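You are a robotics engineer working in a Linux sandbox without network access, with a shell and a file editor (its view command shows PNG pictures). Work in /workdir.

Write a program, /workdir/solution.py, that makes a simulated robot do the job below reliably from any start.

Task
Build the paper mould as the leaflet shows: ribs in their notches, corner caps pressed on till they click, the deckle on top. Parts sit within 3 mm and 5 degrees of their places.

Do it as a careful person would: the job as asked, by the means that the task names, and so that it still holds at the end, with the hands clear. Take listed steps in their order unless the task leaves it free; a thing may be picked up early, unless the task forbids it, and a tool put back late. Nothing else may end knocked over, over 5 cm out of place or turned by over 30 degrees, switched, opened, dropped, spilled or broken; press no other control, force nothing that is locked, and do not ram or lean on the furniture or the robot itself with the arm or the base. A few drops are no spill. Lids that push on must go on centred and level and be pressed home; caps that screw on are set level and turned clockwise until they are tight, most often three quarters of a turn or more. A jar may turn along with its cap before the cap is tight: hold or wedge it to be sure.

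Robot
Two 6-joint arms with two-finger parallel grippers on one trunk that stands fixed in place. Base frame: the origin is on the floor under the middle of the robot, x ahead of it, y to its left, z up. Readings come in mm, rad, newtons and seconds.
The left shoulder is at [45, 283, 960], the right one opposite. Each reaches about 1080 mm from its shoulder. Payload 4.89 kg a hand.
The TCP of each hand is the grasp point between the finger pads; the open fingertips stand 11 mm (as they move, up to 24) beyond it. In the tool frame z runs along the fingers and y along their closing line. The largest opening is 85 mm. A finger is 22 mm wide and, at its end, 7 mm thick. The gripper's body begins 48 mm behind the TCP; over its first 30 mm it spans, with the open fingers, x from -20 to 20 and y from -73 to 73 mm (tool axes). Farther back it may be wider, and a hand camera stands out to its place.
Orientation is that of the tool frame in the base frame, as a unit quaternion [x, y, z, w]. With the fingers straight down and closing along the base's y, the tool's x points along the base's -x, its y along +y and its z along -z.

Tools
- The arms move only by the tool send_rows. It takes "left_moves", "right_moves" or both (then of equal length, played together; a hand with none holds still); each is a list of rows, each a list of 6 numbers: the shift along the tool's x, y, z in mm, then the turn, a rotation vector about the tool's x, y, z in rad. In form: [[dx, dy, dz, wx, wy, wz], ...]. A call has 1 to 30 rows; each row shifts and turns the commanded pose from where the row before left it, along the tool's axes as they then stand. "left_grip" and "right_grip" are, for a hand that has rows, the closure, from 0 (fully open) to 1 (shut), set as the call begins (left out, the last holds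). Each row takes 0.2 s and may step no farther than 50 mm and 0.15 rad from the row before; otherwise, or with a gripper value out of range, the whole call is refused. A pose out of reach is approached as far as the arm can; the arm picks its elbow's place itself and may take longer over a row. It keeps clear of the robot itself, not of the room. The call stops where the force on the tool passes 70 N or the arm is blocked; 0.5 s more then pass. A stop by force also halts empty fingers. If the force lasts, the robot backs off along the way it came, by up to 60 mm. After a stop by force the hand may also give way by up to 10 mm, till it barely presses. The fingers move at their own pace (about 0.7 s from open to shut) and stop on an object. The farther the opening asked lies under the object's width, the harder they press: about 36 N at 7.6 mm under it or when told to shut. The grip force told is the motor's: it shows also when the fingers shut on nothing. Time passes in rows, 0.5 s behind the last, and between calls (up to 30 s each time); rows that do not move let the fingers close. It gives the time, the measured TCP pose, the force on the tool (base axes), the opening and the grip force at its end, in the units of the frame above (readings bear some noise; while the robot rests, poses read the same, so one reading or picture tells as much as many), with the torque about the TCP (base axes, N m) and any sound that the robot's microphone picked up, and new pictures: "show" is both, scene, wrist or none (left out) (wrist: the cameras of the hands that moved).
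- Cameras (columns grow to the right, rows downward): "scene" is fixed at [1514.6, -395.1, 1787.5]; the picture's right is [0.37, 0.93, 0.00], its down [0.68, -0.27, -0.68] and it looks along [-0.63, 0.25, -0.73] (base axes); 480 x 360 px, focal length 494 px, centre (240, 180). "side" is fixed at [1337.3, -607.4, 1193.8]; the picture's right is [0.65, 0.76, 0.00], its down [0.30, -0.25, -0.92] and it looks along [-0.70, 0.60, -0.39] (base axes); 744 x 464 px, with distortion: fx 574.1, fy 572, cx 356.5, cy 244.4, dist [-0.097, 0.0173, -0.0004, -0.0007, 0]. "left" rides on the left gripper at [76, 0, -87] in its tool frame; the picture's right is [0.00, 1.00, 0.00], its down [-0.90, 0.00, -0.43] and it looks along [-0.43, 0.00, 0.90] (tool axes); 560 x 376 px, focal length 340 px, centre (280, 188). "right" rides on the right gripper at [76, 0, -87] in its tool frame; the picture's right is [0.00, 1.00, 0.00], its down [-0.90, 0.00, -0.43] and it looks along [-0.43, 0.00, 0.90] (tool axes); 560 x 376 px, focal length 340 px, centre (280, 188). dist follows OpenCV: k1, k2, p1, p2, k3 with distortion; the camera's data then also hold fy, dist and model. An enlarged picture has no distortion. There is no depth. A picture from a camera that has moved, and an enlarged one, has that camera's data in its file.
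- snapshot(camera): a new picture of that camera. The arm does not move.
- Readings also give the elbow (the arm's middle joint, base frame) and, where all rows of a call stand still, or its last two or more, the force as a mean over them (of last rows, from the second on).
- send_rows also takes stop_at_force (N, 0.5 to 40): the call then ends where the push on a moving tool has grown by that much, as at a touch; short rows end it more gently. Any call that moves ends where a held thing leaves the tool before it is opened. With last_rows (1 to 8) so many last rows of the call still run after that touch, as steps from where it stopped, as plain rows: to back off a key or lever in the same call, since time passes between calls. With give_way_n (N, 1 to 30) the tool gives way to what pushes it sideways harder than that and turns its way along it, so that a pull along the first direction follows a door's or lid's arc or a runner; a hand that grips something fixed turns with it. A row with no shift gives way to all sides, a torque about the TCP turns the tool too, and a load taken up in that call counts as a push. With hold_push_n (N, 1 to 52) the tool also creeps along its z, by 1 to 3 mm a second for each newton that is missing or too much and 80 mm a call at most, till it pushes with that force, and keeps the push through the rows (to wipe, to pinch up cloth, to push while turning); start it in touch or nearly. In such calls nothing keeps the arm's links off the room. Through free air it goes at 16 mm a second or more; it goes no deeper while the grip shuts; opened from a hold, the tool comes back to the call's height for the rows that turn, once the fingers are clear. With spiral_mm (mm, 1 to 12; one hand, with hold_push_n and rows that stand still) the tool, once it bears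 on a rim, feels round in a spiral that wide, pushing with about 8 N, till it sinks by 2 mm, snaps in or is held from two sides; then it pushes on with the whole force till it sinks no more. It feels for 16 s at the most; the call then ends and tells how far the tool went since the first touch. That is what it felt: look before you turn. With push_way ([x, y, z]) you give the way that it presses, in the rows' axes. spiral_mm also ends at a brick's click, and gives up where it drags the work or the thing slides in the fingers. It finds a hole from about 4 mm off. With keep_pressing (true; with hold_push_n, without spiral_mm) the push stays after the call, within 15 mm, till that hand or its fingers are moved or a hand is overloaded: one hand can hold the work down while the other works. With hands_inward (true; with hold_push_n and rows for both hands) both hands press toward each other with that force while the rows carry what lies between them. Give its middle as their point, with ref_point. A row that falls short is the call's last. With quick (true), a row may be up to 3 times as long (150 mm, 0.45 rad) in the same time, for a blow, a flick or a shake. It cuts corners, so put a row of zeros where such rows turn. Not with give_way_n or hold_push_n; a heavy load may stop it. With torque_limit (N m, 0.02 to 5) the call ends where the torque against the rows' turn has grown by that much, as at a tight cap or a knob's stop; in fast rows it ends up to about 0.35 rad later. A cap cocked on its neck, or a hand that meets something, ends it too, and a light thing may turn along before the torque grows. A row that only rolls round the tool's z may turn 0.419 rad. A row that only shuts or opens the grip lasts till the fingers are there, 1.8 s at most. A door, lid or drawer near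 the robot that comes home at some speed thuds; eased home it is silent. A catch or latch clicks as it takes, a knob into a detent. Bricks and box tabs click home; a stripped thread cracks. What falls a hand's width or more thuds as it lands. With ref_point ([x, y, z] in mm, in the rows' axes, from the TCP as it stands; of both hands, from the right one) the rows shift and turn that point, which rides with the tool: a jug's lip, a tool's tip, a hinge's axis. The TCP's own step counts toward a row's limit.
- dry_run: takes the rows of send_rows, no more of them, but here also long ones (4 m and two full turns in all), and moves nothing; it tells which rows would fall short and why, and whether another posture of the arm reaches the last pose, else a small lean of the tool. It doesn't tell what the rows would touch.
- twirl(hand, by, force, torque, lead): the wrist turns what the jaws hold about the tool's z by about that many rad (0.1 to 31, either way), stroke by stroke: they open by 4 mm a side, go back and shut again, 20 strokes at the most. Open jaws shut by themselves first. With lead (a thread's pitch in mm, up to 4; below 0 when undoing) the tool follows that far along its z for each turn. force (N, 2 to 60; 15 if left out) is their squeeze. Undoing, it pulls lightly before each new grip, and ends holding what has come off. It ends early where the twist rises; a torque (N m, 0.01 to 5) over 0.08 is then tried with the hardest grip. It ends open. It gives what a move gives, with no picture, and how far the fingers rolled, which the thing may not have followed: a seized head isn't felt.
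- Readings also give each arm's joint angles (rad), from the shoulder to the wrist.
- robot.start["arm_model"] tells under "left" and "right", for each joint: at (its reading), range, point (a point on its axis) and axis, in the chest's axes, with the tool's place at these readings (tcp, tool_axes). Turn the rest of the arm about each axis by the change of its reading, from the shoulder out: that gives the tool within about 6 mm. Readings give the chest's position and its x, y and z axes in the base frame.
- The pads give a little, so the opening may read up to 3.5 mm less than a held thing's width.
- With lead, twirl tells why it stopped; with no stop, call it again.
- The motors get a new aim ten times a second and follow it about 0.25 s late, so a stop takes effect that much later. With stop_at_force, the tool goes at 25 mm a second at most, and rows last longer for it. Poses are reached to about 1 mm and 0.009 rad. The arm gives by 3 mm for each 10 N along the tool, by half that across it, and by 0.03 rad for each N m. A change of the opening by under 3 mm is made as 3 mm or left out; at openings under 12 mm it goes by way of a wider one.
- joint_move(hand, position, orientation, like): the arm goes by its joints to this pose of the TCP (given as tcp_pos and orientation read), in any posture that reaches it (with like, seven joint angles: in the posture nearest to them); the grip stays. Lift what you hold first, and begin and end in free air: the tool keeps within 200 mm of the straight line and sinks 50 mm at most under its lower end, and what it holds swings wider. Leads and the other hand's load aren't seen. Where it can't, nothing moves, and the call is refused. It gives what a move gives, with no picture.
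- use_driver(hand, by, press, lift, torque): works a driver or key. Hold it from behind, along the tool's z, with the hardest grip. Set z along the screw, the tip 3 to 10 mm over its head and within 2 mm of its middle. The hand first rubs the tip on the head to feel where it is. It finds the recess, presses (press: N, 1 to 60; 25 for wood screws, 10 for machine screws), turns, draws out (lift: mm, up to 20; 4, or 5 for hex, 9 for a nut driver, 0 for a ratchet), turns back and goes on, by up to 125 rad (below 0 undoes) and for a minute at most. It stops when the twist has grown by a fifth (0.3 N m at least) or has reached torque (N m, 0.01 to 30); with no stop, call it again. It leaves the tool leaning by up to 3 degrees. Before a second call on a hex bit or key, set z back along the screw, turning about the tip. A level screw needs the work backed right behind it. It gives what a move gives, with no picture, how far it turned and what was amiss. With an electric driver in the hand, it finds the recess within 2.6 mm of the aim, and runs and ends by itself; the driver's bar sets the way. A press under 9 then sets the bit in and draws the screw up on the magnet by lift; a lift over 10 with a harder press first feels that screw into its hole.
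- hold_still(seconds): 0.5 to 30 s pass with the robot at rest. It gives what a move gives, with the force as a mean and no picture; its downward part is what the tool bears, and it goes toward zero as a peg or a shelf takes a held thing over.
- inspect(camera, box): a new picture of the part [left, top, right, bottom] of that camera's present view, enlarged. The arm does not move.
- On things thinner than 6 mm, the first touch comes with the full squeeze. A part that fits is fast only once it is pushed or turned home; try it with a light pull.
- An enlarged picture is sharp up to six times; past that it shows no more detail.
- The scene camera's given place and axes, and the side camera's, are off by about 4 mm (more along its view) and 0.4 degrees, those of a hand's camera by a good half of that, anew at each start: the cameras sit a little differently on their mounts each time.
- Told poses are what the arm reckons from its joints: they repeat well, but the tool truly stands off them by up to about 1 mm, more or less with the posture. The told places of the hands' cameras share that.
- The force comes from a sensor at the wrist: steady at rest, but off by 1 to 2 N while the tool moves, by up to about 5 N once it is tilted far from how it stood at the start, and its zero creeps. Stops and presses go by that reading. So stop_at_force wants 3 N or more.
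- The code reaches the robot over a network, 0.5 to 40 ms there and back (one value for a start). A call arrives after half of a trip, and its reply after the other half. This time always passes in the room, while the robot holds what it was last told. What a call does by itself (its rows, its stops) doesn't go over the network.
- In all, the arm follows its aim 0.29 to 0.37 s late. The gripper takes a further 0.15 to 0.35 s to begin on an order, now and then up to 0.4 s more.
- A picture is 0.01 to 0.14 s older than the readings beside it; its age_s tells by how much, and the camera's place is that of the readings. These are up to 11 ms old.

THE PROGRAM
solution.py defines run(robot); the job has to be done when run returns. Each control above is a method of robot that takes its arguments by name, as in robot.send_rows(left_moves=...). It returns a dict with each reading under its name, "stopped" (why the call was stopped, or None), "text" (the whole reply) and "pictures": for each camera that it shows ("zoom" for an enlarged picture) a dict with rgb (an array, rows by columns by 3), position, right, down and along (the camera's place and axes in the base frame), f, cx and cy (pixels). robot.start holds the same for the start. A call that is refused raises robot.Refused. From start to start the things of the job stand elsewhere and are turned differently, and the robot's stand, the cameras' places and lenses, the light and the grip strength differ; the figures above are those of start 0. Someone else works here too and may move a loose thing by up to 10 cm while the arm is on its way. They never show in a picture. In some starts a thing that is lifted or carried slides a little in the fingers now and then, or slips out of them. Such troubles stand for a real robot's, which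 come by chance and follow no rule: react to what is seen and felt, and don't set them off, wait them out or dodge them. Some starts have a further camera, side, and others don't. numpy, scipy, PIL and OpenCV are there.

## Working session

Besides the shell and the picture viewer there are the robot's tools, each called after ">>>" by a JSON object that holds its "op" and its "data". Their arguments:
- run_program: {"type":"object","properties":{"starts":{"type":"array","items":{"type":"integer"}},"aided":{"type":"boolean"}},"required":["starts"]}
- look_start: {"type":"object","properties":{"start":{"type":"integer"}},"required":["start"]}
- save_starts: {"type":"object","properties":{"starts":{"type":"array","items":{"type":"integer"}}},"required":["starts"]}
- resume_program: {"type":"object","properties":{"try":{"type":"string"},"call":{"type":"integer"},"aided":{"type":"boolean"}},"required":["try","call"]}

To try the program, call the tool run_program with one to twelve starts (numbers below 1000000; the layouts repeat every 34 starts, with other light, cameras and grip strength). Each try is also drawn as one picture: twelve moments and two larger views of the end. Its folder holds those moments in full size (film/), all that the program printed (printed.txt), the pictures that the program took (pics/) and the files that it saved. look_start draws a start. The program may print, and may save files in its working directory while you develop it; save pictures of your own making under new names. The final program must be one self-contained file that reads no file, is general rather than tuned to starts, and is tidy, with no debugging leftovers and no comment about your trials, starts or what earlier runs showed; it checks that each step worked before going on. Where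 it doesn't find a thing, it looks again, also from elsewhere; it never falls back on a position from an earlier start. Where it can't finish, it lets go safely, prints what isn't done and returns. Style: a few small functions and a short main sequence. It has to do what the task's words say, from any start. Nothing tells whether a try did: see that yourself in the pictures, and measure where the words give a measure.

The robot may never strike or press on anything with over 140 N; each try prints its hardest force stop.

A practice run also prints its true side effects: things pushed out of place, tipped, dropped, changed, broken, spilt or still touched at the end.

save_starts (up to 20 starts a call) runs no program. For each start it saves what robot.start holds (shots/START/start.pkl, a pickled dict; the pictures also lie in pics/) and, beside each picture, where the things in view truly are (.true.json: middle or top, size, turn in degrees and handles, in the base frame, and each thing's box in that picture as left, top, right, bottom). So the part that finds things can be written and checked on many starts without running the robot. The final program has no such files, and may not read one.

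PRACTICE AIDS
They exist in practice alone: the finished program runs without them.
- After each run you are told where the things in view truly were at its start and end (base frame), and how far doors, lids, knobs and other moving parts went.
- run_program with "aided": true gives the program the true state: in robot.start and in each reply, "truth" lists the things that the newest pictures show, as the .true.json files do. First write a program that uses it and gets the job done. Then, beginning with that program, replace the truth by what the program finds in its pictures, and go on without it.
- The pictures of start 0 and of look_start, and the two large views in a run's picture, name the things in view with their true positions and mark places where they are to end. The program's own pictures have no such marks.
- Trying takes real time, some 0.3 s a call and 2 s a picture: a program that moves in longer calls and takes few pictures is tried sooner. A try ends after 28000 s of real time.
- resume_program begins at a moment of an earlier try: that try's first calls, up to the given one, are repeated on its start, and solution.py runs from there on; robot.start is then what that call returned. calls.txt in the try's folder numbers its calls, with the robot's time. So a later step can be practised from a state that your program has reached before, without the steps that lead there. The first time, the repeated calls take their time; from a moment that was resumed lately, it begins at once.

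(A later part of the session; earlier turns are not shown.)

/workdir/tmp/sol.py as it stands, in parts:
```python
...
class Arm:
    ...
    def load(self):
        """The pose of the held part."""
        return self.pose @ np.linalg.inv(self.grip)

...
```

```bash
cd /workdir; sed -n 80,257p src/a_geom.py
```

```text
def box_distance(points, boxes):
    """Distance of each point to the nearest box, negative inside."""
    out = np.maximum(boxes[:, 0] - points[..., None, :], points[..., None, :] - boxes[:, 1])
    return (np.linalg.norm(np.maximum(out, 0), axis=-1) + np.minimum(out.max(-1), 0)).min(-1)


class Shape:
    """A solid made of boxes and upright posts (x, y, radius, foot, top), with rims (x, y, z, radius).

    Its origin is under its middle and its length lies along x.
    """

    def __init__(self, boxes=(), posts=(), rims=()):
        self.posts = list(posts)
        self.boxes = np.array(boxes, float).reshape(-1, 2, 3)
        cores = [box(x - r, x + r, y - r, y + r, z0, z1) for x, y, r, z0, z1 in posts]
        self.solid = np.array(list(boxes) + cores)
        self.half, self.frame = np.abs(self.solid[:, :, :2]).max((0, 1)), np.eye(4)
        edges = [self._box_edges(b) for b in self.boxes] + [self._rim_edges(*rim) for rim in rims]
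        self.edges = np.vstack(edges)
        self.rank = (np.arange(len(self.edges)) * 0.618034) % 1

    def _box_edges(self, b):
        """Points and directions, a millimetre apart, where this box gives the solid an edge."""
        found = []
        for axis, i, j in itertools.product(range(3), (0, 1), (0, 1)):
            u, v = (axis + 1) % 3, (axis + 2) % 3
            along = np.arange(b[0, axis] + 1, b[1, axis] - 0.9)
            edge = np.zeros((len(along), 6))
            edge[:, axis], edge[:, u], edge[:, v], edge[:, 3 + axis] = along, b[i, u], b[j, v], 1
            around = [s * np.eye(3)[u] + t * np.eye(3)[v] for s in (-0.1, 0.1) for t in (-0.1, 0.1)]
            filled = sum(box_distance(edge[:, :3] + d, self.boxes) <= 0 for d in around)
            found.append(edge[filled == 1])
        return np.vstack(found)

    @staticmethod
    def _rim_edges(x, y, z, radius):
        a = np.linspace(0, 2 * np.pi, int(12 * radius), endpoint=False)
        c, s = np.cos(a), np.sin(a)
        return np.c_[x + radius * c, y + radius * s, z + 0 * a, -s, c, 0 * a]

    def _placed(self, edges):
        return np.c_[apply(self.frame, edges[:, :3]), edges[:, 3:] @ self.frame[:3, :3].T]

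    @lru_cache(maxsize=None)
    def rolled(self, quarters):
        """The shape as it lies after so many quarter turns about x; its frame leads from this one to it."""
        turn, shape = turned(x=quarters * np.pi / 2), copy.copy(self)
        if quarters:
            corners = apply(turn, (self.boxes if len(self.boxes) else self.solid).reshape(-1, 3))
            shape.frame = shifted(0, -(corners.min(0) + corners.max(0))[1] / 2, -corners.min(0)[2]) @ turn
            shape.boxes, shape.solid = (np.sort(apply(shape.frame, b), axis=1) for b in (self.boxes, self.solid))
            shape.edges = shape._placed(self.edges)
        return shape

    def outline(self, eye, density):
        """That share of the edge points, with the flanks and near feet of the posts as seen from the eye."""
        found, eye = [np.zeros((0, 6))], apply(np.linalg.inv(self.frame), eye)
        for x, y, radius, z0, z1 in self.posts:
            to_eye = eye[:2] - (x, y)
            off = np.linalg.norm(to_eye)
            if off > 4 * radius:
                foot = self._rim_edges(x, y, z0, radius)[::int(np.ceil(1.5 / density))]
                found.append(foot[(foot[:, :2] - (x, y)) @ to_eye > 0.3 * radius * off])
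                z = np.arange(z0 + 1, z1 - 0.5, 0.7 / min(density, 1))
                for side in (-1, 1):
                    a = np.arctan2(to_eye[1], to_eye[0]) + side * np.arccos(radius / off)
                    flank = np.tile([x + radius * np.cos(a), y + radius * np.sin(a), 0, 0, 0, 1], (len(z), 1))
                    flank[:, 2] = z
                    found.append(flank)
        return np.vstack([self.edges[self.rank < density], self._placed(np.vstack(found))])


PIN_X, PIN_Y = 94.0, 69.0
CORNERS = [(sx * PIN_X, sy * PIN_Y) for sx in (-1, 1) for sy in (-1, 1)]
NOTCHES = (-51.0, -17.0, 17.0, 51.0)
NOTCH_FLOOR, FRAME_HEIGHT, PIN_TOP, SCREEN_THICKNESS = 8.0, 22.0, 34.0, 2.5
MAT_THICKNESS, REST_HEIGHT, CAP_HEIGHT = 2.0, 16.0, 15.5


def side_rail_shape():
    """Its notches open towards +y."""
    cuts = [-82.5] + [x + d for x in NOTCHES for d in (-4.4, 4.4)] + [82.5]
    teeth = [box(a, b, -1, 11, NOTCH_FLOOR, 22) for a, b in zip(cuts[::2], cuts[1::2])]
    body = [box(-82.5, 82.5, -11, -1, 0, 22), box(-82.5, 82.5, -1, 11, 0, NOTCH_FLOOR),
            box(-105, -82.5, -11, 11, 0, 11), box(82.5, 105, -11, 11, 0, 11)]
    return Shape(body + teeth, posts=[(x, 0, 3, 11, 31) for x in (-PIN_X, PIN_X)],
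                 rims=[(x, 0, PIN_TOP, 1.8) for x in (-PIN_X, PIN_X)])


SHAPES = {
    "mat": Shape([box(-125, 125, -100, 100, MAT_THICKNESS - 0.7, MAT_THICKNESS)]),
    "screen": Shape([box(-105, 105, -80, 80, 0, SCREEN_THICKNESS)],
                    rims=[(x, y, SCREEN_THICKNESS, 3.5) for x, y in CORNERS]),
    "deckle": Shape([box(-105, 105, -80, -58, 0, 13), box(-105, 105, 58, 80, 0, 13),
                     box(-105, -83, -58, 58, 0, 13), box(83, 105, -58, 58, 0, 13)],
                    rims=[(x, y, 13, 7.5) for x, y in CORNERS]),
    "side rail": side_rail_shape(),
    "end rail": Shape([box(-80, 80, -11, 11, 11, 22), box(-57.5, 57.5, -11, 11, 0, 11)],
                      rims=[(x, 0, z, 3.5) for x in (-PIN_Y, PIN_Y) for z in (11, 22)]),
    "rib": Shape([box(-68.5, 68.5, -4, 4, 0, 14)]),
    "cap": Shape(posts=[(0, 0, 6.5, 0, 11)], rims=[(0, 0, CAP_HEIGHT, 4.0)]),
    "pin": Shape(posts=[(0, 0, 3, -1, 6.5)], rims=[(0, 0, PIN_TOP - FRAME_HEIGHT - SCREEN_THICKNESS, 1.8)]),
}
SECTIONS = {"side rail": (22, 22), "end rail": (22, 22), "rib": (8, 14), "cap": (13, 11), "deckle": (22, 13)}


class Thing:
    """Something of a known kind at a pose; roll counts the quarter turns by which it has fallen over."""

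    def __init__(self, kind, pose, roll=0):
        self.kind, self.pose, self.roll = kind, pose, roll

    def at(self, pose):
        return Thing(self.kind, pose, self.roll)

    @property
    def shape(self):
        return SHAPES[self.kind].rolled(self.roll)

    @property
    def width(self):
        return SECTIONS[self.kind][self.roll % 2]

    @property
    def height(self):
        return SECTIONS[self.kind][1 - self.roll % 2]

    @property
    def leans(self):
        return np.abs(self.pose[2, :2]) @ self.shape.half > 3

    @property
    def settled(self):
        """Its pose, made level unless it leans."""
        return self.pose if self.leans else levelled(self.pose)

    @property
    def place(self):
        return self.pose[:3, 3]

    @property
    def radius(self):
        return np.linalg.norm(self.shape.half)

    @property
    def outline(self):
        """Points along its edges."""
        return apply(self.pose, self.shape.edges[self.shape.rank < max(0.1, 12 / len(self.shape.rank)), :3])

    def distance(self, points):
        return box_distance(apply(np.linalg.inv(self.pose), points), self.shape.solid)

    def plan_distance(self, points):
        """Distance as seen from above."""
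        return box_distance(apply(np.linalg.inv(levelled(self.pose)), points)[..., :2], self.shape.solid[:, :, :2])

    def top_at(self, points):
        """The height of its top over each of the points, or 0 where it is not there."""
        local, solid = apply(np.linalg.inv(levelled(self.pose)), points)[..., None, :2], self.shape.solid
        over = ((local >= solid[:, 0, :2]) & (local <= solid[:, 1, :2])).all(-1)
        return (over * (self.place[2] + solid[:, 1, 2])).max(-1)


def fingertip_reach(gap):
    """How far the fingertips stand beyond the TCP at this opening."""
    return np.interp(gap, [0, 22, 34, 50, 68, 85], [24, 24, 23, 20.6, 16.7, 11])


def finger_boxes(gap):
    """Pads, finger backs and knuckles in the tool's frame."""
    tip, y = fingertip_reach(gap), gap / 2
    one = np.array([box(-11, 11, y, y + 8, tip - 38, tip), box(-8, 8, y, y + 15, tip - 44, tip - 5),
                    box(-15, 15, y, y + 14, -60, tip - 40), box(-15, 15, y, y + 32, -60, tip - 48)])
    other = one.copy()
    other[:, :, 1] = -one[:, ::-1, 1]
    return np.vstack([one, other])
```

```bash
cd /workdir; cat > dev/tr.py <<'EOF'
import pickle,sys
log,dump=pickle.load(open(f'runs/{sys.argv[1]}/rec.pkl','rb'))
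rng=eval(sys.argv[2]); pat=sys.argv[3].split(',')
last={}
for i in rng:
    n,kw,r=log[i]
    for t in r.get('truth') or []:
        if any(p in t['name'] for p in pat):
            s={k:v for k,v in t.items() if k not in('box','name','size')}
            key=t['name']+str(t.get('id',''))
            print(i,t['name'],s)
EOF
python3 dev/tr.py 031_start163 '[310,313,343,346,735,790]' 'side rail,screen,end rail' | cut -c1-250 | head -50
```

```text
310 labelled side rail {'centre': [650.0, 1.0, 759.0], 'yaw': 0.0, 'tilt': 0, 'foot_top_z': [742.0, 776.0]}
310 plain side rail {'centre': [649.0, 139.0, 759.0], 'yaw': -180.0, 'tilt': 0, 'foot_top_z': [742.0, 776.0]}
310 end rail {'centre': [556.0, 70.0, 753.0], 'yaw': 0.0, 'tilt': 0, 'foot_top_z': [742.0, 764.0]}
310 end rail {'centre': [743.0, 70.0, 753.0], 'yaw': 0.0, 'tilt': 0, 'foot_top_z': [742.0, 764.0]}
310 wire screen {'centre': [649.0, 68.0, 784.0], 'yaw': 0.0, 'tilt': 0, 'foot_top_z': [782.0, 785.0]}
313 labelled side rail {'centre': [650.0, 1.0, 759.0], 'yaw': 0.0, 'tilt': 0, 'foot_top_z': [742.0, 776.0]}
313 plain side rail {'centre': [649.0, 139.0, 759.0], 'yaw': -180.0, 'tilt': 0, 'foot_top_z': [742.0, 776.0]}
313 end rail {'centre': [556.0, 70.0, 753.0], 'yaw': 0.0, 'tilt': 0, 'foot_top_z': [742.0, 764.0]}
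313 end rail {'centre': [743.0, 70.0, 753.0], 'yaw': 0.0, 'tilt': 0, 'foot_top_z': [742.0, 764.0]}
313 wire screen {'centre': [649.0, 68.0, 784.0], 'yaw': 0.0, 'tilt': 0, 'foot_top_z': [782.0, 785.0]}
343 labelled side rail {'centre': [650.0, 0.0, 759.0], 'yaw': 0.0, 'tilt': 0, 'foot_top_z': [742.0, 776.0]}
343 plain side rail {'centre': [649.0, 139.0, 759.0], 'yaw': -180.0, 'tilt': 0, 'foot_top_z': [742.0, 776.0]}
343 end rail {'centre': [556.0, 70.0, 753.0], 'yaw': 0.0, 'tilt': 0, 'foot_top_z': [742.0, 764.0]}
343 end rail {'centre': [743.0, 70.0, 753.0], 'yaw': 0.0, 'tilt': 0, 'foot_top_z': [742.0, 764.0]}
343 wire screen {'centre': [649.0, 67.0, 783.0], 'yaw': 0.0, 'tilt': 0, 'foot_top_z': [782.0, 785.0]}
346 labelled side rail {'centre': [650.0, 0.0, 759.0], 'yaw': 0.0, 'tilt': 0, 'foot_top_z': [742.0, 776.0]}
346 plain side rail {'centre': [649.0, 139.0, 759.0], 'yaw': -180.0, 'tilt': 0, 'foot_top_z': [742.0, 776.0]}
346 end rail {'centre': [556.0, 70.0, 753.0], 'yaw': 0.0, 'tilt': 0, 'foot_top_z': [742.0, 764.0]}
346 end rail {'centre': [743.0, 70.0, 753.0], 'yaw': 0.0, 'tilt': 0, 'foot_top_z': [742.0, 764.0]}
346 wire screen {'centre': [649.0, 67.0, 783.0], 'yaw': 0.0, 'tilt': 0, 'foot_top_z': [782.0, 785.0]}
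735 labelled side rail {'centre': [649.0, -4.0, 759.0], 'yaw': 0.0, 'tilt': 0, 'foot_top_z': [742.0, 776.0]}
735 plain side rail {'centre': [649.0, 135.0, 759.0], 'yaw': -180.0, 'tilt': 0, 'foot_top_z': [742.0, 776.0]}
735 end rail {'centre': [555.0, 65.0, 753.0], 'yaw': 0.0, 'tilt': 0, 'foot_top_z': [742.0, 764.0]}
735 end rail {'centre': [743.0, 66.0, 753.0], 'yaw': 0.0, 'tilt': 0, 'foot_top_z': [742.0, 764.0]}
735 wire screen {'centre': [648.0, 65.0, 783.0], 'yaw': 1.0, 'tilt': 0, 'foot_top_z': [781.0, 785.0]}
790 labelled side rail {'centre': [649.0, -4.0, 759.0], 'yaw': 1.0, 'tilt': 0, 'foot_top_z': [742.0, 776.0]}
790 plain side rail {'centre': [649.0, 134.0, 759.0], 'yaw': -180.0, 'tilt': 0, 'foot_top_z': [742.0, 776.0]}
790 end rail {'centre': [555.0, 65.0, 753.0], 'yaw': 0.0, 'tilt': 0, 'foot_top_z': [742.0, 764.0]}
790 end rail {'centre': [743.0, 66.0, 753.0], 'yaw': 0.0, 'tilt': 0, 'foot_top_z': [742.0, 764.0]}
790 wire screen {'centre': [649.0, 65.0, 765.0], 'yaw': 1.0, 'tilt': 0, 'foot_top_z': [764.0, 767.0]}
```

```bash
cd /workdir; cat dev/rv.py; python3 dev/rv.py 031_start163 '310,311,312,313,314,315' 3 1
```

```text
"""python3 dev/rv.py RUN ids [cols scale]: draws recorded views with the model overlaid"""
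from dbg import *
S.DEBUG=lambda *a:None
class A: pass
def rec(run):
    return pickle.load(open(glob.glob(f'/workdir/runs/{run}*/rec.pkl')[0],'rb'))
def pic(log,i):
    p=dict(list(log[i][2]['pictures'].values())[0]); p['rgb']=cv2.imdecode(p['rgb'],1); return p
def view(log,dump,i):
    for tag,vs,things in dump[::-1]:
        for id,side,tool,gap,mount in vs:
            if id==i:
                a=A(); a.pose,a.gap,a.mount,a.side=tool,gap,mount,side
                return S.View(pic(log,i),a),[S.Thing(*t) for t in things],tag
    return None,None,None
if __name__=='__main__':
    log,dump=rec(sys.argv[1]); ims=[]; lab=[]
    for i in eval(sys.argv[2]+','):
        v,T,tag=view(log,dump,abs(i))
        ims.append(pic(log,abs(i))['rgb'] if v is None or i<0 else draw(v,T,T)); lab.append(f'{i} {tag}')
    mont(ims,cols=int(sys.argv[3]) if len(sys.argv)>3 else 3,scale=float(sys.argv[4]) if len(sys.argv)>4 else 1,labels=lab)
```

```bash
cd /workdir; cat src/b_fit.py
```

```text
# ---------------------------------------------------------------- fitting shapes to pictures

def camera_pose(picture):
    pose = shifted(*picture["position"])
    axes = np.column_stack([picture[k] for k in ("right", "down", "along")])
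    pose[:3, :3] = Rotation.from_matrix(axes).as_matrix()
    return pose


class View:
    """A picture from a hand's camera, with the tool's pose and opening at that time."""

    def __init__(self, picture, arm):
        self.arm, self.tool, self.gap = arm, arm.pose, arm.gap
        self.f, self.centre = picture["f"], np.array([picture["cx"], picture["cy"]]) - 0.5
        self.rgb = cv2.GaussianBlur(np.asarray(picture["rgb"], np.float32), (0, 0), 0.8)
        self.size = np.array(self.rgb.shape[1::-1])

    @property
    def camera(self):
        return self.tool @ self.arm.mount

    def project(self, points):
        local = apply(np.linalg.inv(self.camera), points)
        return self.centre + self.f * local[..., :2] / np.maximum(local[..., 2:], 1.0)

    def inside(self, pixels, margin=0.0):
        return np.all((pixels >= margin) & (pixels <= self.size - 1 - margin), axis=-1)

    def hides(self, pose, boxes, points):
        """Which points lie behind these boxes."""
        back = np.linalg.inv(pose)
        eye, ends = apply(back, self.camera[:3, 3]), apply(back, points)
        rays = (ends - eye) * (1 - 0.3 / np.linalg.norm(ends - eye, axis=1, keepdims=True)) + 1e-9
        a, b = (boxes[:, 0] - eye) / rays[:, None], (boxes[:, 1] - eye) / rays[:, None]
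        near, far = np.minimum(a, b).max(2), np.maximum(a, b).min(2)
        return ((near < far) & (near < 1) & (far > 0)).any(1)

    def behind_fingers(self, points, margin=1.0):
        return self.hides(self.tool, finger_boxes(self.gap) + [[-margin], [margin]], points)

    def shows(self, points, things):
        """Which points are in the picture, hidden neither by the fingers nor by these things."""
        shown = self.inside(self.project(points), 4) & ~self.behind_fingers(points)
        for thing in things:
            if shown.any() and np.linalg.norm(points - thing.place, axis=1).min() < thing.radius + 70:
                shown[shown] = ~self.hides(thing.pose, thing.shape.solid + [[-0.9], [0.9]], points[shown])
        return shown

    def colours(self, pixels):
        maps = np.float32(pixels).reshape(len(pixels), -1, 2)
        return cv2.remap(self.rgb, maps[..., 0], maps[..., 1], cv2.INTER_LINEAR, borderMode=cv2.BORDER_REPLICATE)


class Edges:
    """The edge points of a thing that one view shows, and the picture's contrast across them."""

    def __init__(self, thing, view, others=()):
        self.thing, self.view = thing, view
        eye = apply(np.linalg.inv(thing.pose), view.camera[:3, 3])
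        edges = thing.shape.outline(eye, view.f / np.linalg.norm(eye) / 4)
        edges = edges[view.shows(apply(thing.pose, edges[:, :3]), [other for other in others if other is not thing])]
        hidden = view.hides(thing.pose, thing.shape.boxes, apply(thing.pose, edges[:, :3]))
        self.points, self.ways = edges[~hidden, :3], edges[~hidden, 3:]

    def measure(self, reach, pivot=None):
        """Samples the contrast up to reach (mm) either side, and how the edges move with the poses."""
        view, pivot = self.view, self.thing.pose if pivot is None else pivot
        to_camera = np.linalg.inv(view.camera) @ self.thing.pose
        local = apply(to_camera, self.points)
        planes = np.cross(local, self.ways @ to_camera[:3, :3].T)
        planes /= np.linalg.norm(planes[:, :2], axis=1, keepdims=True)
        normals, push = planes[:, :2], planes * view.f / local[:, 2:]
        self.by_mount = -np.c_[push, np.cross(local, push)]
        to_pivot = np.linalg.inv(pivot) @ view.camera
        push = push @ to_pivot[:3, :3].T
        self.by_pose = np.c_[push, np.cross(apply(to_pivot, local), push)]
        self.scale = view.f / np.median(local[:, 2])
        self.reach = max(2.5, reach * self.scale)
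        self.offsets = np.arange(-int(self.reach) - 2, int(self.reach) + 3.0)
        line = view.project(apply(self.thing.pose, self.points))[:, None] + self.offsets[:, None] * normals[:, None]
        along = normals[:, None, ::-1] * [1.3, -1.3]
        colour = sum(view.colours(line + k * along) for k in (-1, 0, 1)) / 3
        slope = np.gradient(colour, axis=1)
        grey = slope.mean(2, keepdims=True)
        change = np.sqrt(grey[..., 0] ** 2 + 1.5 * ((slope - grey) ** 2).sum(2))
        self.contrast = change / (40 + colour.mean((1, 2))[:, None])

    def nearest(self):
        """For each point, the offset (px) of the likeliest edge in the picture and its weight."""
        c = self.contrast
        left, mid, right = c[:, :-2], c[:, 1:-1], c[:, 2:]
        worth = ((mid >= left) & (mid > right)) * mid * np.exp(-1.5 * (self.offsets[1:-1] / self.reach) ** 2)
        at = np.arange(len(c)), worth.argmax(1)
        fraction = (right[at] - left[at]) / np.maximum(4 * mid[at] - 2 * left[at] - 2 * right[at], 1e-6)
        weight = (worth[at] > 0) * mid[at] ** 2 / (mid[at] ** 2 + 0.03 ** 2)
        return self.offsets[1:-1][at[1]] + np.clip(fraction, -1, 1), weight

    def equations(self):
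        offset, weight = self.nearest()
        weight = weight / (1 + (offset / max(0.7, 0.4 * self.reach)) ** 2) ** 2
        return offset, weight * min(0.3, 45 / len(weight))

    def score(self, steps, blur):
        """How much contrast the edges would meet after each of these steps of the pose."""
        c = cv2.dilate(np.float32(self.contrast ** 2 / (self.contrast ** 2 + 0.05 ** 2)),
                       np.ones((1, 2 * int(blur * self.scale) + 1), np.uint8))
        at = np.rint(np.float32(steps) @ np.float32(self.by_pose.T) - self.offsets[0]).astype(np.int32)
        return c[np.arange(len(c)), np.clip(at, 0, len(self.offsets) - 1)].sum(1)


def edges_in(things, views, others):
    found = [Edges(thing, view, others) for thing in things for view in views]
    return [e for e in found if len(e.points) >= 6]


def support(edges):
    """The share of the edge points that have an edge in the picture just where they should."""
    shares = []
    for e in edges:
        e.measure(0.5)
        offset, weight = e.nearest()
        shares.append((weight > 0.2) & (np.abs(offset) < max(0.9, 0.35 * e.scale)))
    return float(np.concatenate(shares).mean()) if shares else 0.0


def move_together(things, pivot, step):
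    """Moves the things as one body, by a step in the pivot's axes; gives the moved pivot."""
    moved = pivot @ stepped(step)
    for thing in things:
        thing.pose = moved @ np.linalg.inv(pivot) @ thing.pose
    return moved


def search(things, views, others, reach, axes=(0, 1, 5), pivot=None):
    """Moves the things as one, by up to reach along or about these axes, to where they fit best."""
    edges, pivot = edges_in(things, views, others), things[0].pose if pivot is None else pivot
    if not edges:
        return
    steps = np.zeros((13 ** len(axes), 6))
    steps[:, axes] = list(itertools.product(np.linspace(-reach, reach, 13), repeat=len(axes)))
    worth = 1 - 0.02 * (steps ** 2).sum(1) / reach ** 2
    steps[:, 3:] /= max(things[0].radius, 40)
    for e in edges:
        e.measure(2 * reach, pivot)
    worth *= sum(e.score(steps, reach / 10) for e in edges)
    move_together(things, pivot, steps[worth.argmax()])


def fit(things, views, others, spread, reaches=(1.5, 1.0, 0.6, 0.4), pivot=None):
    """Refines the pose of things that move as one, known to within spread; gives the support."""
    edges, pivot = edges_in(things, views, others), things[0].pose if pivot is None else pivot
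    prior, start = np.diag(1 / np.square(spread)), pivot
    for reach in reaches if edges else ():
        lhs, rhs = prior.copy(), -prior @ step_between(start, pivot)
        for e in edges:
            e.measure(reach, pivot)
            offset, weight = e.equations()
            lhs += e.by_pose.T * weight @ e.by_pose
            rhs += e.by_pose.T * weight @ offset
        pivot = move_together(things, pivot, np.linalg.solve(lhs, rhs))
    return support(edges)
```

View /workdir/tmp/a.png

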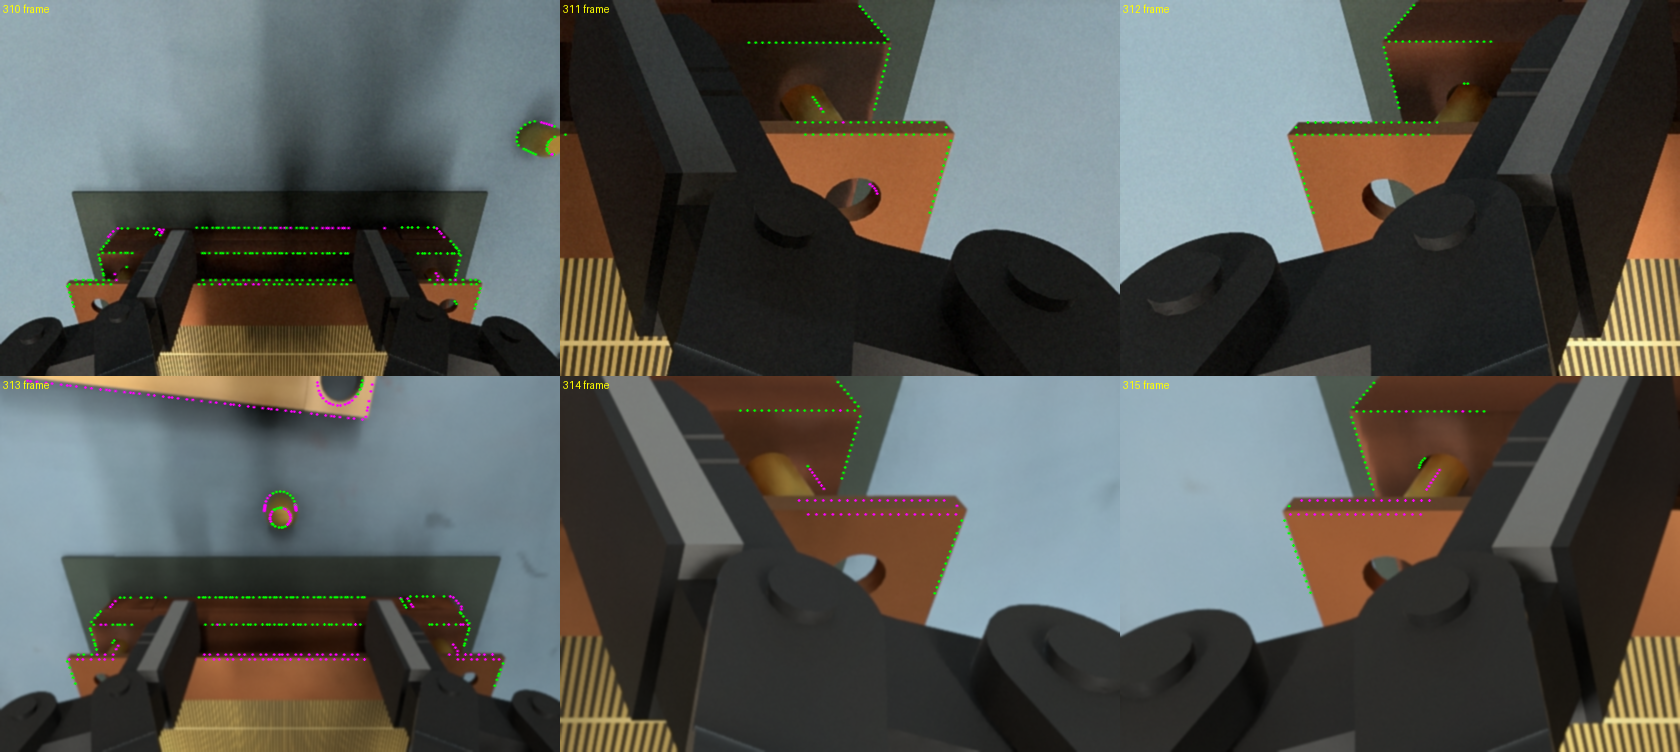

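```bash
cd /workdir; sed -n 330,560p src/e_handle.py
```

```text
    return True


def tipping_arms(bench, cap, pose):
    """The arms that can take a cap lying at this pose aslant, and swing it upright."""
    tools = np.array([pose @ SLANT_HOLD, pose @ ALMOST_UPRIGHT @ np.linalg.inv(cap.shape.frame) @ SLANT_HOLD])
    able = []
    for arm in bench.arms:
        balls = arm.posture(tools, cap.width + 2 * FINGER_PLAY)[2]
        clear = all((part.distance(balls[..., :3]) > balls[..., 3] + 12).all() for part in bench.parts if part is not cap)
        if clear and arm.can_take(tools, 15).all() and arm.leg(*raised(tools, LOOK_HEIGHT), 30.0):
            able.append(arm)
    return sorted(able, key=lambda arm: arm.parked)


def tip_up(bench, cap):
    """Stands a fallen cap up, if need be after laying it down the right way round for that; tells if it could."""
    arms = tipping_arms(bench, cap, cap.settled)
    if not arms:
        return set_aside(bench, cap, suits=partial(tipping_arms, bench, cap))
    arm, spot = arms[0], cap.settled
    DEBUG("tip up", cap, arm.side)
    pick(bench, arm, cap, SLANT_HOLD)
    arm.grip, cap.roll = np.linalg.inv(cap.shape.frame) @ arm.grip, 0
    lay_down(bench, arm, spot @ ALMOST_UPRIGHT)
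    return True


def stand_up(bench, part):
    """Brings a part that has fallen over, leans on something or lies on the caps to lie upright and low."""
    def amiss():
        return part.roll or part.leans or part.place[2] > bench.table + FRAME_HEIGHT + 10

    turn = tip_up if part.kind == "cap" else hand_over
    for _ in range(5):
        if amiss() and not (part.roll and turn(bench, part) or set_aside(bench, part)):
            break
    if amiss():
        raise Trouble(f"the fallen {part.kind} cannot be set upright")


def sight(bench, arm, seat, close):
    """Measures the held part and, unless that hides it, the frame in the same pictures."""
    views = [arm.view()]
    if close:
        length = arm.held.shape.half[0] - 10 if arm.held.kind != "cap" else 0
        ends = apply(raised(seat(), 18), [[s * length, 0, 0] for s in (-1, 1)])
        views.append(arm.view(min(ends, key=lambda p: np.linalg.norm(p - views[0].camera[:3, 3])), 2.5))
    measure_held(bench, arm, views)
    if arm.held.kind != "deckle":
        measure_frame(bench, views)
    if close and arm.held.kind == "cap":
        measure_pin(bench, seat(), views[1:])


def misfit(arm, seat):
    """The level step from the held part to its seat, and its size in parts of what is allowed."""
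    miss = step_between(levelled(arm.load), seat) * [1, 1, 0, 0, 0, 1]
    along, across = TOLERANCE[arm.held.kind]
    return miss, max(abs(miss[0]) / along, (abs(miss[1]) + abs(miss[5]) * (arm.held.radius - 8)) / across)


def align(bench, arm, seat):
    """Brings the held part over its seat, always arriving the same way, till it is seen to be in line."""
    trim = np.zeros(6)
    for attempt in range(20):
        aim = raised(seat() @ stepped(trim), LEAD[arm.held.kind]) @ arm.grip
        if arm.follow(glide(arm.aim, aim @ stepped(APPROACH), 15) + [raised(aim, h) for h in (9, 6, 3, 0)]):
            raise Trouble(f"the {arm.held.kind} was lost over its place")
        check_hold(arm)
        miss, size = misfit(arm, seat())
        trim += 0.7 * miss
        DEBUG("settle", attempt, miss, size)
        if size < 1 + 0.05 * attempt or attempt == 0:
            sight(bench, arm, seat, True)
            DEBUG("align", attempt, *misfit(arm, seat()))
            if misfit(arm, seat())[1] < 1 + 0.05 * attempt:
                return


def insert(bench, arm, seat):
    """Lowers the held part into its seat; where it meets a rim, lifts it and lines it up anew."""
    kind = arm.held.kind
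    for _ in range(3 if kind == "deckle" else 6):
        align(bench, arm, seat)
        short = lower(arm, seat(), 5 if kind in ("rib", "side rail") else 9)
        check_hold(arm)
        if short < (4.5 if kind == "cap" else 3):
            return
        arm.rise(max(LEAD[kind] - short, 6), 6.0)
    raise Trouble(f"the {kind} does not go into its place")


def touch_down(bench, point, above, force):
    """Lowers shut fingertips on to this point, from so far above it, till they bear on something; gives the arm."""
    turns = np.array([shifted(*point + fingertip_reach(0) * UP) @ turned(z=k * np.pi / 6) @ FINGERS_DOWN for k in range(12)])
    ways = [(arm, pose) for arm in bench.arms for pose in turns[arm.can_take(turns, 5) & arm.can_take(raised(turns, 20), 5)]]
    if not ways:
        raise Trouble("neither arm can press on the frame there")
    arm, touch = max(ways, key=lambda way: way[1][:3, 0] @ way[0].aim[:3, 0] - 3 * way[0].parked)
    arm.set_gap(0)
    arm.travel(raised(touch, above), 20.0)
    arm.rise(-above - 4, 1.5, stop_at_force=force)
    return arm


def pat_down(bench, seat):
    """Presses lightly on each side of the deckle, which frees it where it has caught on a cap's shoulder."""
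    for point in apply(seat, [[PIN_X, 0, 13], [0, PIN_Y, 13], [-PIN_X, 0, 13], [0, -PIN_Y, 13]]):
        arm = touch_down(bench, point, 20, 12)
        DEBUG("patted", arm.pose[2, 3] - 24 - point[2], arm.force)
        arm.rise(LOOK_HEIGHT)
        arm.set_gap(85)


def press_cap(bench, seat):
    """Presses the cap with the shut fingertips till it clicks."""
    arm = touch_down(bench, seat[:3, 3] + CAP_HEIGHT * UP, 8, 5)
    touch, inward = arm.aim, unit((arm.base - seat[:3, 3]) * [1, 1, 0])
    for force in (25, 40, 52, 52):
        if not bench.clicked():
            braced = shifted(*inward * SPLAY * force) @ touch
            arm.follow(glide(arm.aim, braced, 1.0, count=3) + [braced] * 4, hold_push_n=force)
            DEBUG("pressed", force, step_between(touch, arm.pose), arm.force, bench.heard[-1])
    arm.follow(glide(arm.aim, raised(touch, 10), 4.0) + glide(raised(touch, 10), raised(touch, LOOK_HEIGHT), 20.0))
    arm.set_gap(85)
    arm.catch_up()
    if not bench.clicked():
        raise Trouble("the cap does not click")


def seat_turns(kind):
    """The turns about the upright with which a part fits its seat just as well."""
    return [turned(z=turn) for turn in {"side rail": [0], "cap": np.arange(12) * np.pi / 6}.get(kind, [0, np.pi])]


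def move_to_seat(bench, thing, seat):
    return plan_move(bench, thing, thing.pose, seat @ seat_turns(thing.kind), thing.kind != "deckle")


def fit_in(bench, thing, seat):
    """Takes a loose part to its seat."""
    move = move_to_seat(bench, thing, seat())
    if not move:
        raise Trouble(f"no hold takes the {thing.kind} to its place")
    arm, hold, index = move
    DEBUG("fit in", thing, arm.side, hold)

    def goal():
        return seat() @ seat_turns(thing.kind)[index]

    if thing.kind == "deckle":
        if bench.setbacks:
            find_frame(bench)
        arm.travel(raised(goal() @ hold, 55))
        measure_frame(bench, [arm.view()])
    pick(bench, arm, thing, hold)
    arm.travel(raised(goal() @ arm.grip, 55), 30.0)
    sight(bench, arm, goal, False)
    insert(bench, arm, goal)
    let_go(arm)
    thing.pose = lying(*thing.place[:2], goal()[2, 3], yaw_of(thing.pose))


def offset_from(thing, seat):
    """How far the thing's farthest point lies from where it would in the seat, seen from above."""
    points = thing.shape.solid.reshape(-1, 3) * (thing.kind != "cap")
    offsets = apply(thing.pose, points) - apply(seat @ seat_turns(thing.kind), points)
    return np.linalg.norm(offsets[..., :2], axis=2).max(1).min()


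def frame_views(bench, detail=None):
    """A view down on the mat, or on a detail there, and enlarged ones; by the arm that is at work if it can."""
    for arm in sorted(bench.arms, key=lambda arm: (arm.parked, np.linalg.norm(arm.base - bench.mat.place))):
        views = bench.look_at(arm, bench.mat.place + 20 * UP if detail is None else detail, 260)
        if views and detail is not None:
            return views + [arm.view(detail, 3.0)]
        if views:
            return views + [arm.view(point, 2.0) for point in apply(bench.mat.pose, [[-60, 0, 20], [60, 0, 20]])]
    raise Trouble("neither arm can look at the mat")


def measure_singly(bench, part, views, reach):
    """Measures where one part in place lies, a side rail also whole notches off; tells if it is there at all."""
    start, trials = part.pose, []
    for notches in (0, -1, 1) if part.kind == "side rail" else (0,):
        part.pose = start @ shifted(x=notches * (NOTCHES[1] - NOTCHES[0]))
        search([part], views, bench.parts, reach, (0, 1) if part.kind == "cap" else (0, 1, 5))
        trials.append((fit([part], views, bench.parts, LEVEL_SPREAD if bench.built else FRAME_SPREAD), part.pose))
    fitting, part.pose = max(trials, key=lambda trial: trial[0])
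    DEBUG("  single", part, fitting, [t[0] for t in trials])
    return fitting > 0.55


def is_seated(bench, part, seat):
    """Looks down on the frame, measures it anew and tells if this part is in its seat."""
    views = frame_views(bench, part.place if part.kind == "cap" else None)
    measure_frame(bench, views, [part])
    for other in bench.built.values() if bench.loose_screen not in (None, part) else ():
        measure_singly(bench, other, views, 1.0)
    there = measure_singly(bench, part, views, 2.0)
    DEBUG("placed", part, there, offset_from(part, seat()), views)
    return there and offset_from(part, seat()) < 2.5


def find_frame(bench):
    """Measures the frame after a knock; side rails that are not yet joined count as loose if they are gone."""
    if bench.built:
        views, rails = frame_views(bench), list(bench.built.items())[:2]
        search(list(bench.built.values()), views[:1], bench.parts, 15.0, pivot=frame_middle(bench))
        for name, rail in rails[::-1] if "screen" not in bench.built else ():
            search([rail], views[:1], bench.parts, 8.0)
            if not measure_singly(bench, rail, views, 2.0) and "end rail 1" not in bench.built:
                bench.built = dict(rails[:rails.index((name, rail))])
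        measure_frame(bench, views)


def true_up(bench, rail, seat):
    """Slides the plain side rail back to its seat if it has been pushed out of line."""
    for _ in range(3):
        move = offset_from(rail, seat()) > 2 and plan_move(bench, rail, rail.pose, [seat()], True)
        if move:
            arm, hold, _ = move
            DEBUG("true up", offset_from(rail, seat()))
            before = rail.pose
            grasp(bench, arm, rail, hold)
            arm.slide(seat() @ np.linalg.inv(before) @ arm.aim, 1.0, stop_at_force=10)
            let_go(arm)
            find_frame(bench)
```

```bash
cd /workdir; sed -n '20,203p' runs/031_start163/log.txt | cut -c1-170 | grep -v -E 'refit|gripped|held'
```

```text
#76 settle 0 [0.10 0.06 -0.00|0 0 3.1] 0.73
#78 align 0 [0.16 0.04 -0.00|0 0 4.9] 1.04
#79 settle 1 [-0.13 0.24 -0.00|0 0 -0.8] 0.64
#81 align 1 [-0.18 0.24 -0.00|0 0 0.1] 0.51
#82 lowered 1.87 [0.1 0.4 1.2] [-0.16 -0.05 1.87|3 1 0.7]
#89   single <side rail [648.3   1.3 742.8] -0.0> 0.91 (0.91 0.55 0.57)
#89 placed <side rail [648.3   1.3 742.8] -0.0> True 0.19 (v87 v88 v89)
#89 STEP plain side rail
#89 fit in <side rail [ 665.2 -105.7  739.5] 178.5> right P[ 0. -0. 31.][180.   0.  -0.]
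#98 frame 0.86 [0.34 -0.67 -0.91|1 -0 2.5] (v98)
#99 settle 0 [0.51 -0.02 -0.00|0 0 -0.6] 1.28
#101 frame 0.77 [0.26 0.29 0.34|1 0 -4.1] (v100 v101)
#101 align 0 [-0.10 -0.27 -0.00|0 0 -4.9] 1.49
#102 settle 1 [0.51 -0.08 -0.00|0 0 0.7] 1.28
#103 settle 2 [-0.21 0.03 -0.00|0 0 -1.3] 0.52
#105 frame 0.77 [0.30 -0.15 -0.05|-0 0 0.4] (v104 v105)
#105 align 2 [-0.44 0.23 -0.00|0 0 -0.7] 1.10
#106 lowered 0.57 [0.3 0.4 2.2] [0.45 -0.06 0.57|4 -1 -1.1]
#113 frame 0.74 [-0.12 0.08 -0.54|1 0 -0.0] (v111 v112 v113)
#113   single <side rail [648.4   1.  741.4] -0.0> 0.83 (0.83 0.55 0.51)
#113   single <side rail [649.  139.  741.6] 179.9> 0.88 (0.88 0.57 0.56)
#113 placed <side rail [649.  139.  741.6] 179.9> True 0.62 (v111 v112 v113)
#113 STEP end rail 1
#113 fit in <end rail [556.3 -50.5 739.4] 3.2> right P[-0.  0. 31.][180.   0. 180.]
#122 frame 0.85 [0.21 -0.31 0.36|-2 1 -0.8] (v122)
#123 settle 0 [-0.46 0.48 -0.00|0 0 -3.5] 1.22
#125 frame 0.93 [0.36 -0.01 -0.04|1 -0 0.4] (v124 v125)
#125 align 0 [-0.66 0.03 -0.00|0 0 -3.5] 1.33
#126 settle 1 [-0.01 -0.01 -0.00|0 0 -0.3] 0.04
#128 frame 0.88 [-0.02 -0.09 0.02|0 -0 -0.1] (v127 v128)
#128 align 1 [-0.18 -0.02 -0.00|0 0 -1.2] 0.36
#129 lowered 0.43 [ 0.2 -0.2  0.5] [-0.05 -0.27 0.43|0 0 0.3]
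#136 frame 0.84 [-0.37 0.22 -0.29|-0 4 0.6] (v134 v135 v136)
#136   single <side rail [648.8   0.8 741.5] -0.1> 0.88 (0.88 0.64 0.62)
#136   single <side rail [649.1 138.7 741.6] 179.8> 0.86 (0.86 0.75 0.71)
#136   single <end rail [555.1  69.6 742. ] 89.8> 0.97 (0.97)
#136 placed <end rail [555.1  69.6 742. ] 89.8> True 0.48 (v134 v135 v136)
#136 STEP end rail 2
#136 fit in <end rail [404.9 -72.2 740.1] 82.4> right P[-0.  0. 31.][180.   0. 180.]
#145 frame 0.89 [-0.28 0.06 0.54|-0 -4 -0.2] (v145)
#146 settle 0 [-1.01 0.54 -0.00|0 0 -1.6] 2.02
#148 frame 0.93 [0.26 0.14 0.16|1 -0 0.1] (v147 v148)
#148 align 0 [-0.99 0.25 -0.00|0 0 -1.3] 1.98
#149 settle 1 [-0.35 0.31 -0.00|0 0 -1.3] 0.69
#151 frame 0.93 [0.02 0.03 0.05|0 0 -0.2] (v150 v151)
#151 align 1 [-0.42 0.20 -0.00|0 0 -1.7] 0.84
#152 lowered 0.51 [-0.5  0.8  1. ] [0.29 0.22 0.51|-3 -2 1.6]
#159 frame 0.84 [-0.04 0.00 0.54|-0 -1 1.7] (v157 v158 v159)
#159   single <side rail [648.8   1.  742.8] 0.0> 0.90 (0.90 0.64 0.64)
#159   single <side rail [649.1 139.1 742.9] 180.0> 0.85 (0.85 0.72 0.72)
#159   single <end rail [555.1  69.6 742.8] 89.9> 0.76 (0.76)
#159   single <end rail [742.7  70.2 742.9] 90.0> 0.95 (0.95)
#159 placed <end rail [742.7  70.2 742.9] 90.0> True 0.37 (v157 v158 v159)
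#159 STEP rib 1
#159 fit in <rib [719.2 198.6 740.1] -0.5> right P[-0.   0.  26.5][180.   0. 180.]
#168 frame 0.86 [0.17 -0.22 -0.80|-2 1 0.5] (v168)
#169 settle 0 [-0.20 0.54 -0.00|0 0 -2.1] 2.21
#171 frame 0.90 [-0.08 0.15 0.06|2 2 -1.4] (v170 v171)
#171 align 0 [0.15 0.53 -0.00|0 0 -1.5] 2.08
#172 settle 1 [0.35 0.23 -0.00|0 0 1.0] 0.95
#174 frame 0.90 [0.25 -0.19 -0.06|-0 -0 0.3] (v173 v174)
#174 align 1 [0.07 -0.12 -0.00|0 0 -0.7] 0.54
#175 lowered -0.26 [ 0.7 -0.8  1.6] [0.06 -0.56 -0.26|-3 -1 1.5]
#182 frame 0.88 [-0.43 0.31 0.51|-0 -3 1.6] (v180 v181 v182)
#182   single <side rail [649.    1.  742.5] -0.0> 0.89 (0.89 0.61 0.64)
#182   single <side rail [649.  139.2 742.6] -180.0> 0.90 (0.90 0.78 0.72)
#182   single <end rail [555.1  69.6 742.5] 89.8> 0.76 (0.76)
#182   single <end rail [742.7  70.3 742.6] 90.0> 0.93 (0.93)
#182   single <rib [598.4  69.9 750.5] 90.1> 0.99 (0.99)
#182 placed <rib [598.4  69.9 750.5] 90.1> True 0.60 (v180 v181 v182)
#182 STEP rib 2
#182 fit in <rib [752.  -57.2 739.3] -10.6> right P[-0.   0.  26.5][180.   0. 180.]
#191 frame 0.90 [0.22 -0.08 -0.20|0 0 -0.5] (v191)
#192 settle 0 [0.16 -0.02 -0.00|0 0 0.0] 0.23
#194 frame 0.86 [-0.26 -0.30 -0.11|-1 1 0.8] (v193 v194)
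#194 align 0 [0.14 0.17 -0.00|0 0 1.5] 0.85
#195 lowered -1.11 [ 0.  -0.9  1.8] [-0.13 -0.60 -1.11|1 1 -1.9]
#202 frame 0.84 [-0.03 0.25 -0.13|-0 -3 -0.4] (v200 v201 v202)
#202   single <side rail [648.9   0.9 742.1] 0.0> 0.94 (0.94 0.60 0.64)
#202   single <side rail [649.  139.  742.1] 180.0> 0.81 (0.81 0.70 0.67)
#202   single <end rail [555.   69.4 741.9] 89.8> 0.83 (0.83)
#202   single <end rail [742.7  70.1 742.3] 89.9> 0.92 (0.92)
#202   single <rib [598.4  69.5 750. ] 90.1> 0.89 (0.89)
#202   single <rib [632.2  69.1 750.1] 90.0> 0.72 (0.72)
#202 placed <rib [632.2  69.1 750.1] 90.0> True 0.90 (v200 v201 v202)
#202 STEP rib 3
#202 fit in <rib [851.8 -91.4 739.3] -81.3> right P[ 0.  -0.  26.5][180.   0.  -0.]
#211 frame 0.87 [0.14 -0.26 0.20|1 2 -0.6] (v211)
#212 settle 0 [-0.53 -0.48 -0.00|0 0 -1.0] 1.81
#214 frame 0.89 [0.19 -0.12 -0.20|-1 0 -0.2] (v213 v214)
#214 align 0 [-0.70 -0.23 -0.00|0 0 -0.2] 1.00
#215 settle 1 [0.24 -0.29 -0.00|0 0 0.4] 1.05
#217 frame 0.87 [-0.10 0.06 0.13|-0 -0 0.2] (v216 v217)
#217 align 1 [0.23 -0.35 -0.00|0 0 -0.4] 1.25
#218 settle 2 [-0.40 -0.34 -0.00|0 0 -2.4] 1.61
#219 settle 3 [-0.20 -0.17 -0.00|0 0 0.4] 0.64
#221 frame 0.88 [-0.07 0.06 0.01|0 0 -0.3] (v220 v221)
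#221 align 3 [-0.19 -0.19 -0.00|0 0 0.6] 0.77
#222 lowered -0.35 [ 0.5 -0.5  0.8] [-0.12 0.53 -0.35|5 9 -0.2]
#229 frame 0.84 [-0.14 0.28 -0.24|-0 -2 1.4] (v227 v228 v229)
#229   single <side rail [649.    1.  742.1] 0.0> 0.95 (0.95 0.50 0.57)
#229   single <side rail [648.9 139.  742. ] 180.0> 0.81 (0.81 0.69 0.61)
#229   single <end rail [555.   69.5 741.8] 89.8> 0.82 (0.82)
#229   single <end rail [742.7  70.2 742.2] 90.0> 0.94 (0.94)
#229   single <rib [598.5  69.5 749.9] 90.1> 0.94 (0.94)
#229   single <rib [632.2  69.1 750. ] 90.0> 0.68 (0.68)
#229   single <rib [666.4  69.5 750.1] -90.0> 0.78 (0.78)
#229 placed <rib [666.4  69.5 750.1] -90.0> True 0.76 (v227 v228 v229)
#229 STEP rib 4
#229 fit in <rib [908.  -79.4 739.7] -76.4> right P[17.  -0.  26.5][180.   0.  -0.]
#238 frame 0.90 [0.12 -0.08 0.28|2 2 -0.3] (v238)
#239 settle 0 [0.95 -0.25 -0.00|0 0 -3.1] 1.45
#241 frame 0.87 [-0.05 -0.07 -0.21|2 -1 0.2] (v240 v241)
#241 align 0 [1.07 -0.23 -0.00|0 0 -0.4] 1.53
#242 settle 1 [0.59 -0.32 -0.00|0 0 2.3] 1.54
#243 settle 2 [-0.05 0.01 -0.00|0 0 -1.9] 0.41
#245 frame 0.90 [0.15 -0.12 0.09|-1 0 0.1] (v244 v245)
#245 align 2 [0.16 0.19 -0.00|0 0 -1.3] 0.90
#246 lowered -0.47 [0.4 0.  1.9] [0.08 -0.24 -0.47|5 9 1.0]
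#253 frame 0.84 [-0.29 0.45 0.13|-1 -1 1.2] (v251 v252 v253)
#253   single <side rail [649.    1.2 742.3] 0.1> 0.97 (0.97 0.55 0.54)
#253   single <side rail [649.  139.2 742.3] 179.9> 0.93 (0.93 0.79 0.73)
#253   single <end rail [554.9  69.7 742.2] 89.9> 0.76 (0.76)
#253   single <end rail [742.8  70.3 742.5] 90.0> 0.95 (0.95)
#253   single <rib [598.3  69.6 750.2] 90.3> 0.97 (0.97)
#253   single <rib [632.2  69.3 750.3] 90.2> 0.71 (0.71)
#253   single <rib [666.3  69.3 750.3] -89.8> 0.75 (0.75)
#253   single <rib [699.6  70.1 750.4] -89.8> 0.91 (0.91)
#253 placed <rib [699.6  70.1 750.4] -89.8> True 0.56 (v251 v252 v253)
#253 STEP screen
#253 screen hold (P[116.   0.  14.][180.   0.  -0.] P[-116.    0.   14.][180.   0. 180.])
#263 carry 176.08 [ 2.3 -0.5  2.1] [-3.8  0.3  1.2] 770.00 771.10
#263 carry 176.08 [ 2.3 -0.5  2.1] [-3.8  0.3  1.2] 770.00 771.10
#267 TROUBLE the hands have no hold on the screen
#268 put back P[458.3 111.  832.9][-180.     0.1    2.3] 85.20 v268
#272 put back P[244.9 104.9 835.1][-179.8   -0.2 -178.1] 85.20 v272
#280   single <side rail [648.6 139.3 742.3] 180.0> 0.94 (0.94 0.52 0.53)
#280   single <side rail [649.1   1.3 742.3] 0.1> 0.98 (0.98 0.50 0.57)
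#280 frame 0.86 [-0.07 -0.00 -0.23|1 1 0.0] (v278 v279 v280)
#288 trials screen 0.73/1.00 0.58/0.29 0.56/0.44 0.55/0.18
#288 loose (<deckle [946.2 108.2 739.2] -6.2> <cap [497.6 184.1 739.6] -0.0> <cap [321.6 -15.6 739.8] -0.0> <cap [ 464.6 -110.8  739.6] 0.0> <cap [798.2  69.9 738.9] -0.1
#288 STEP screen
```

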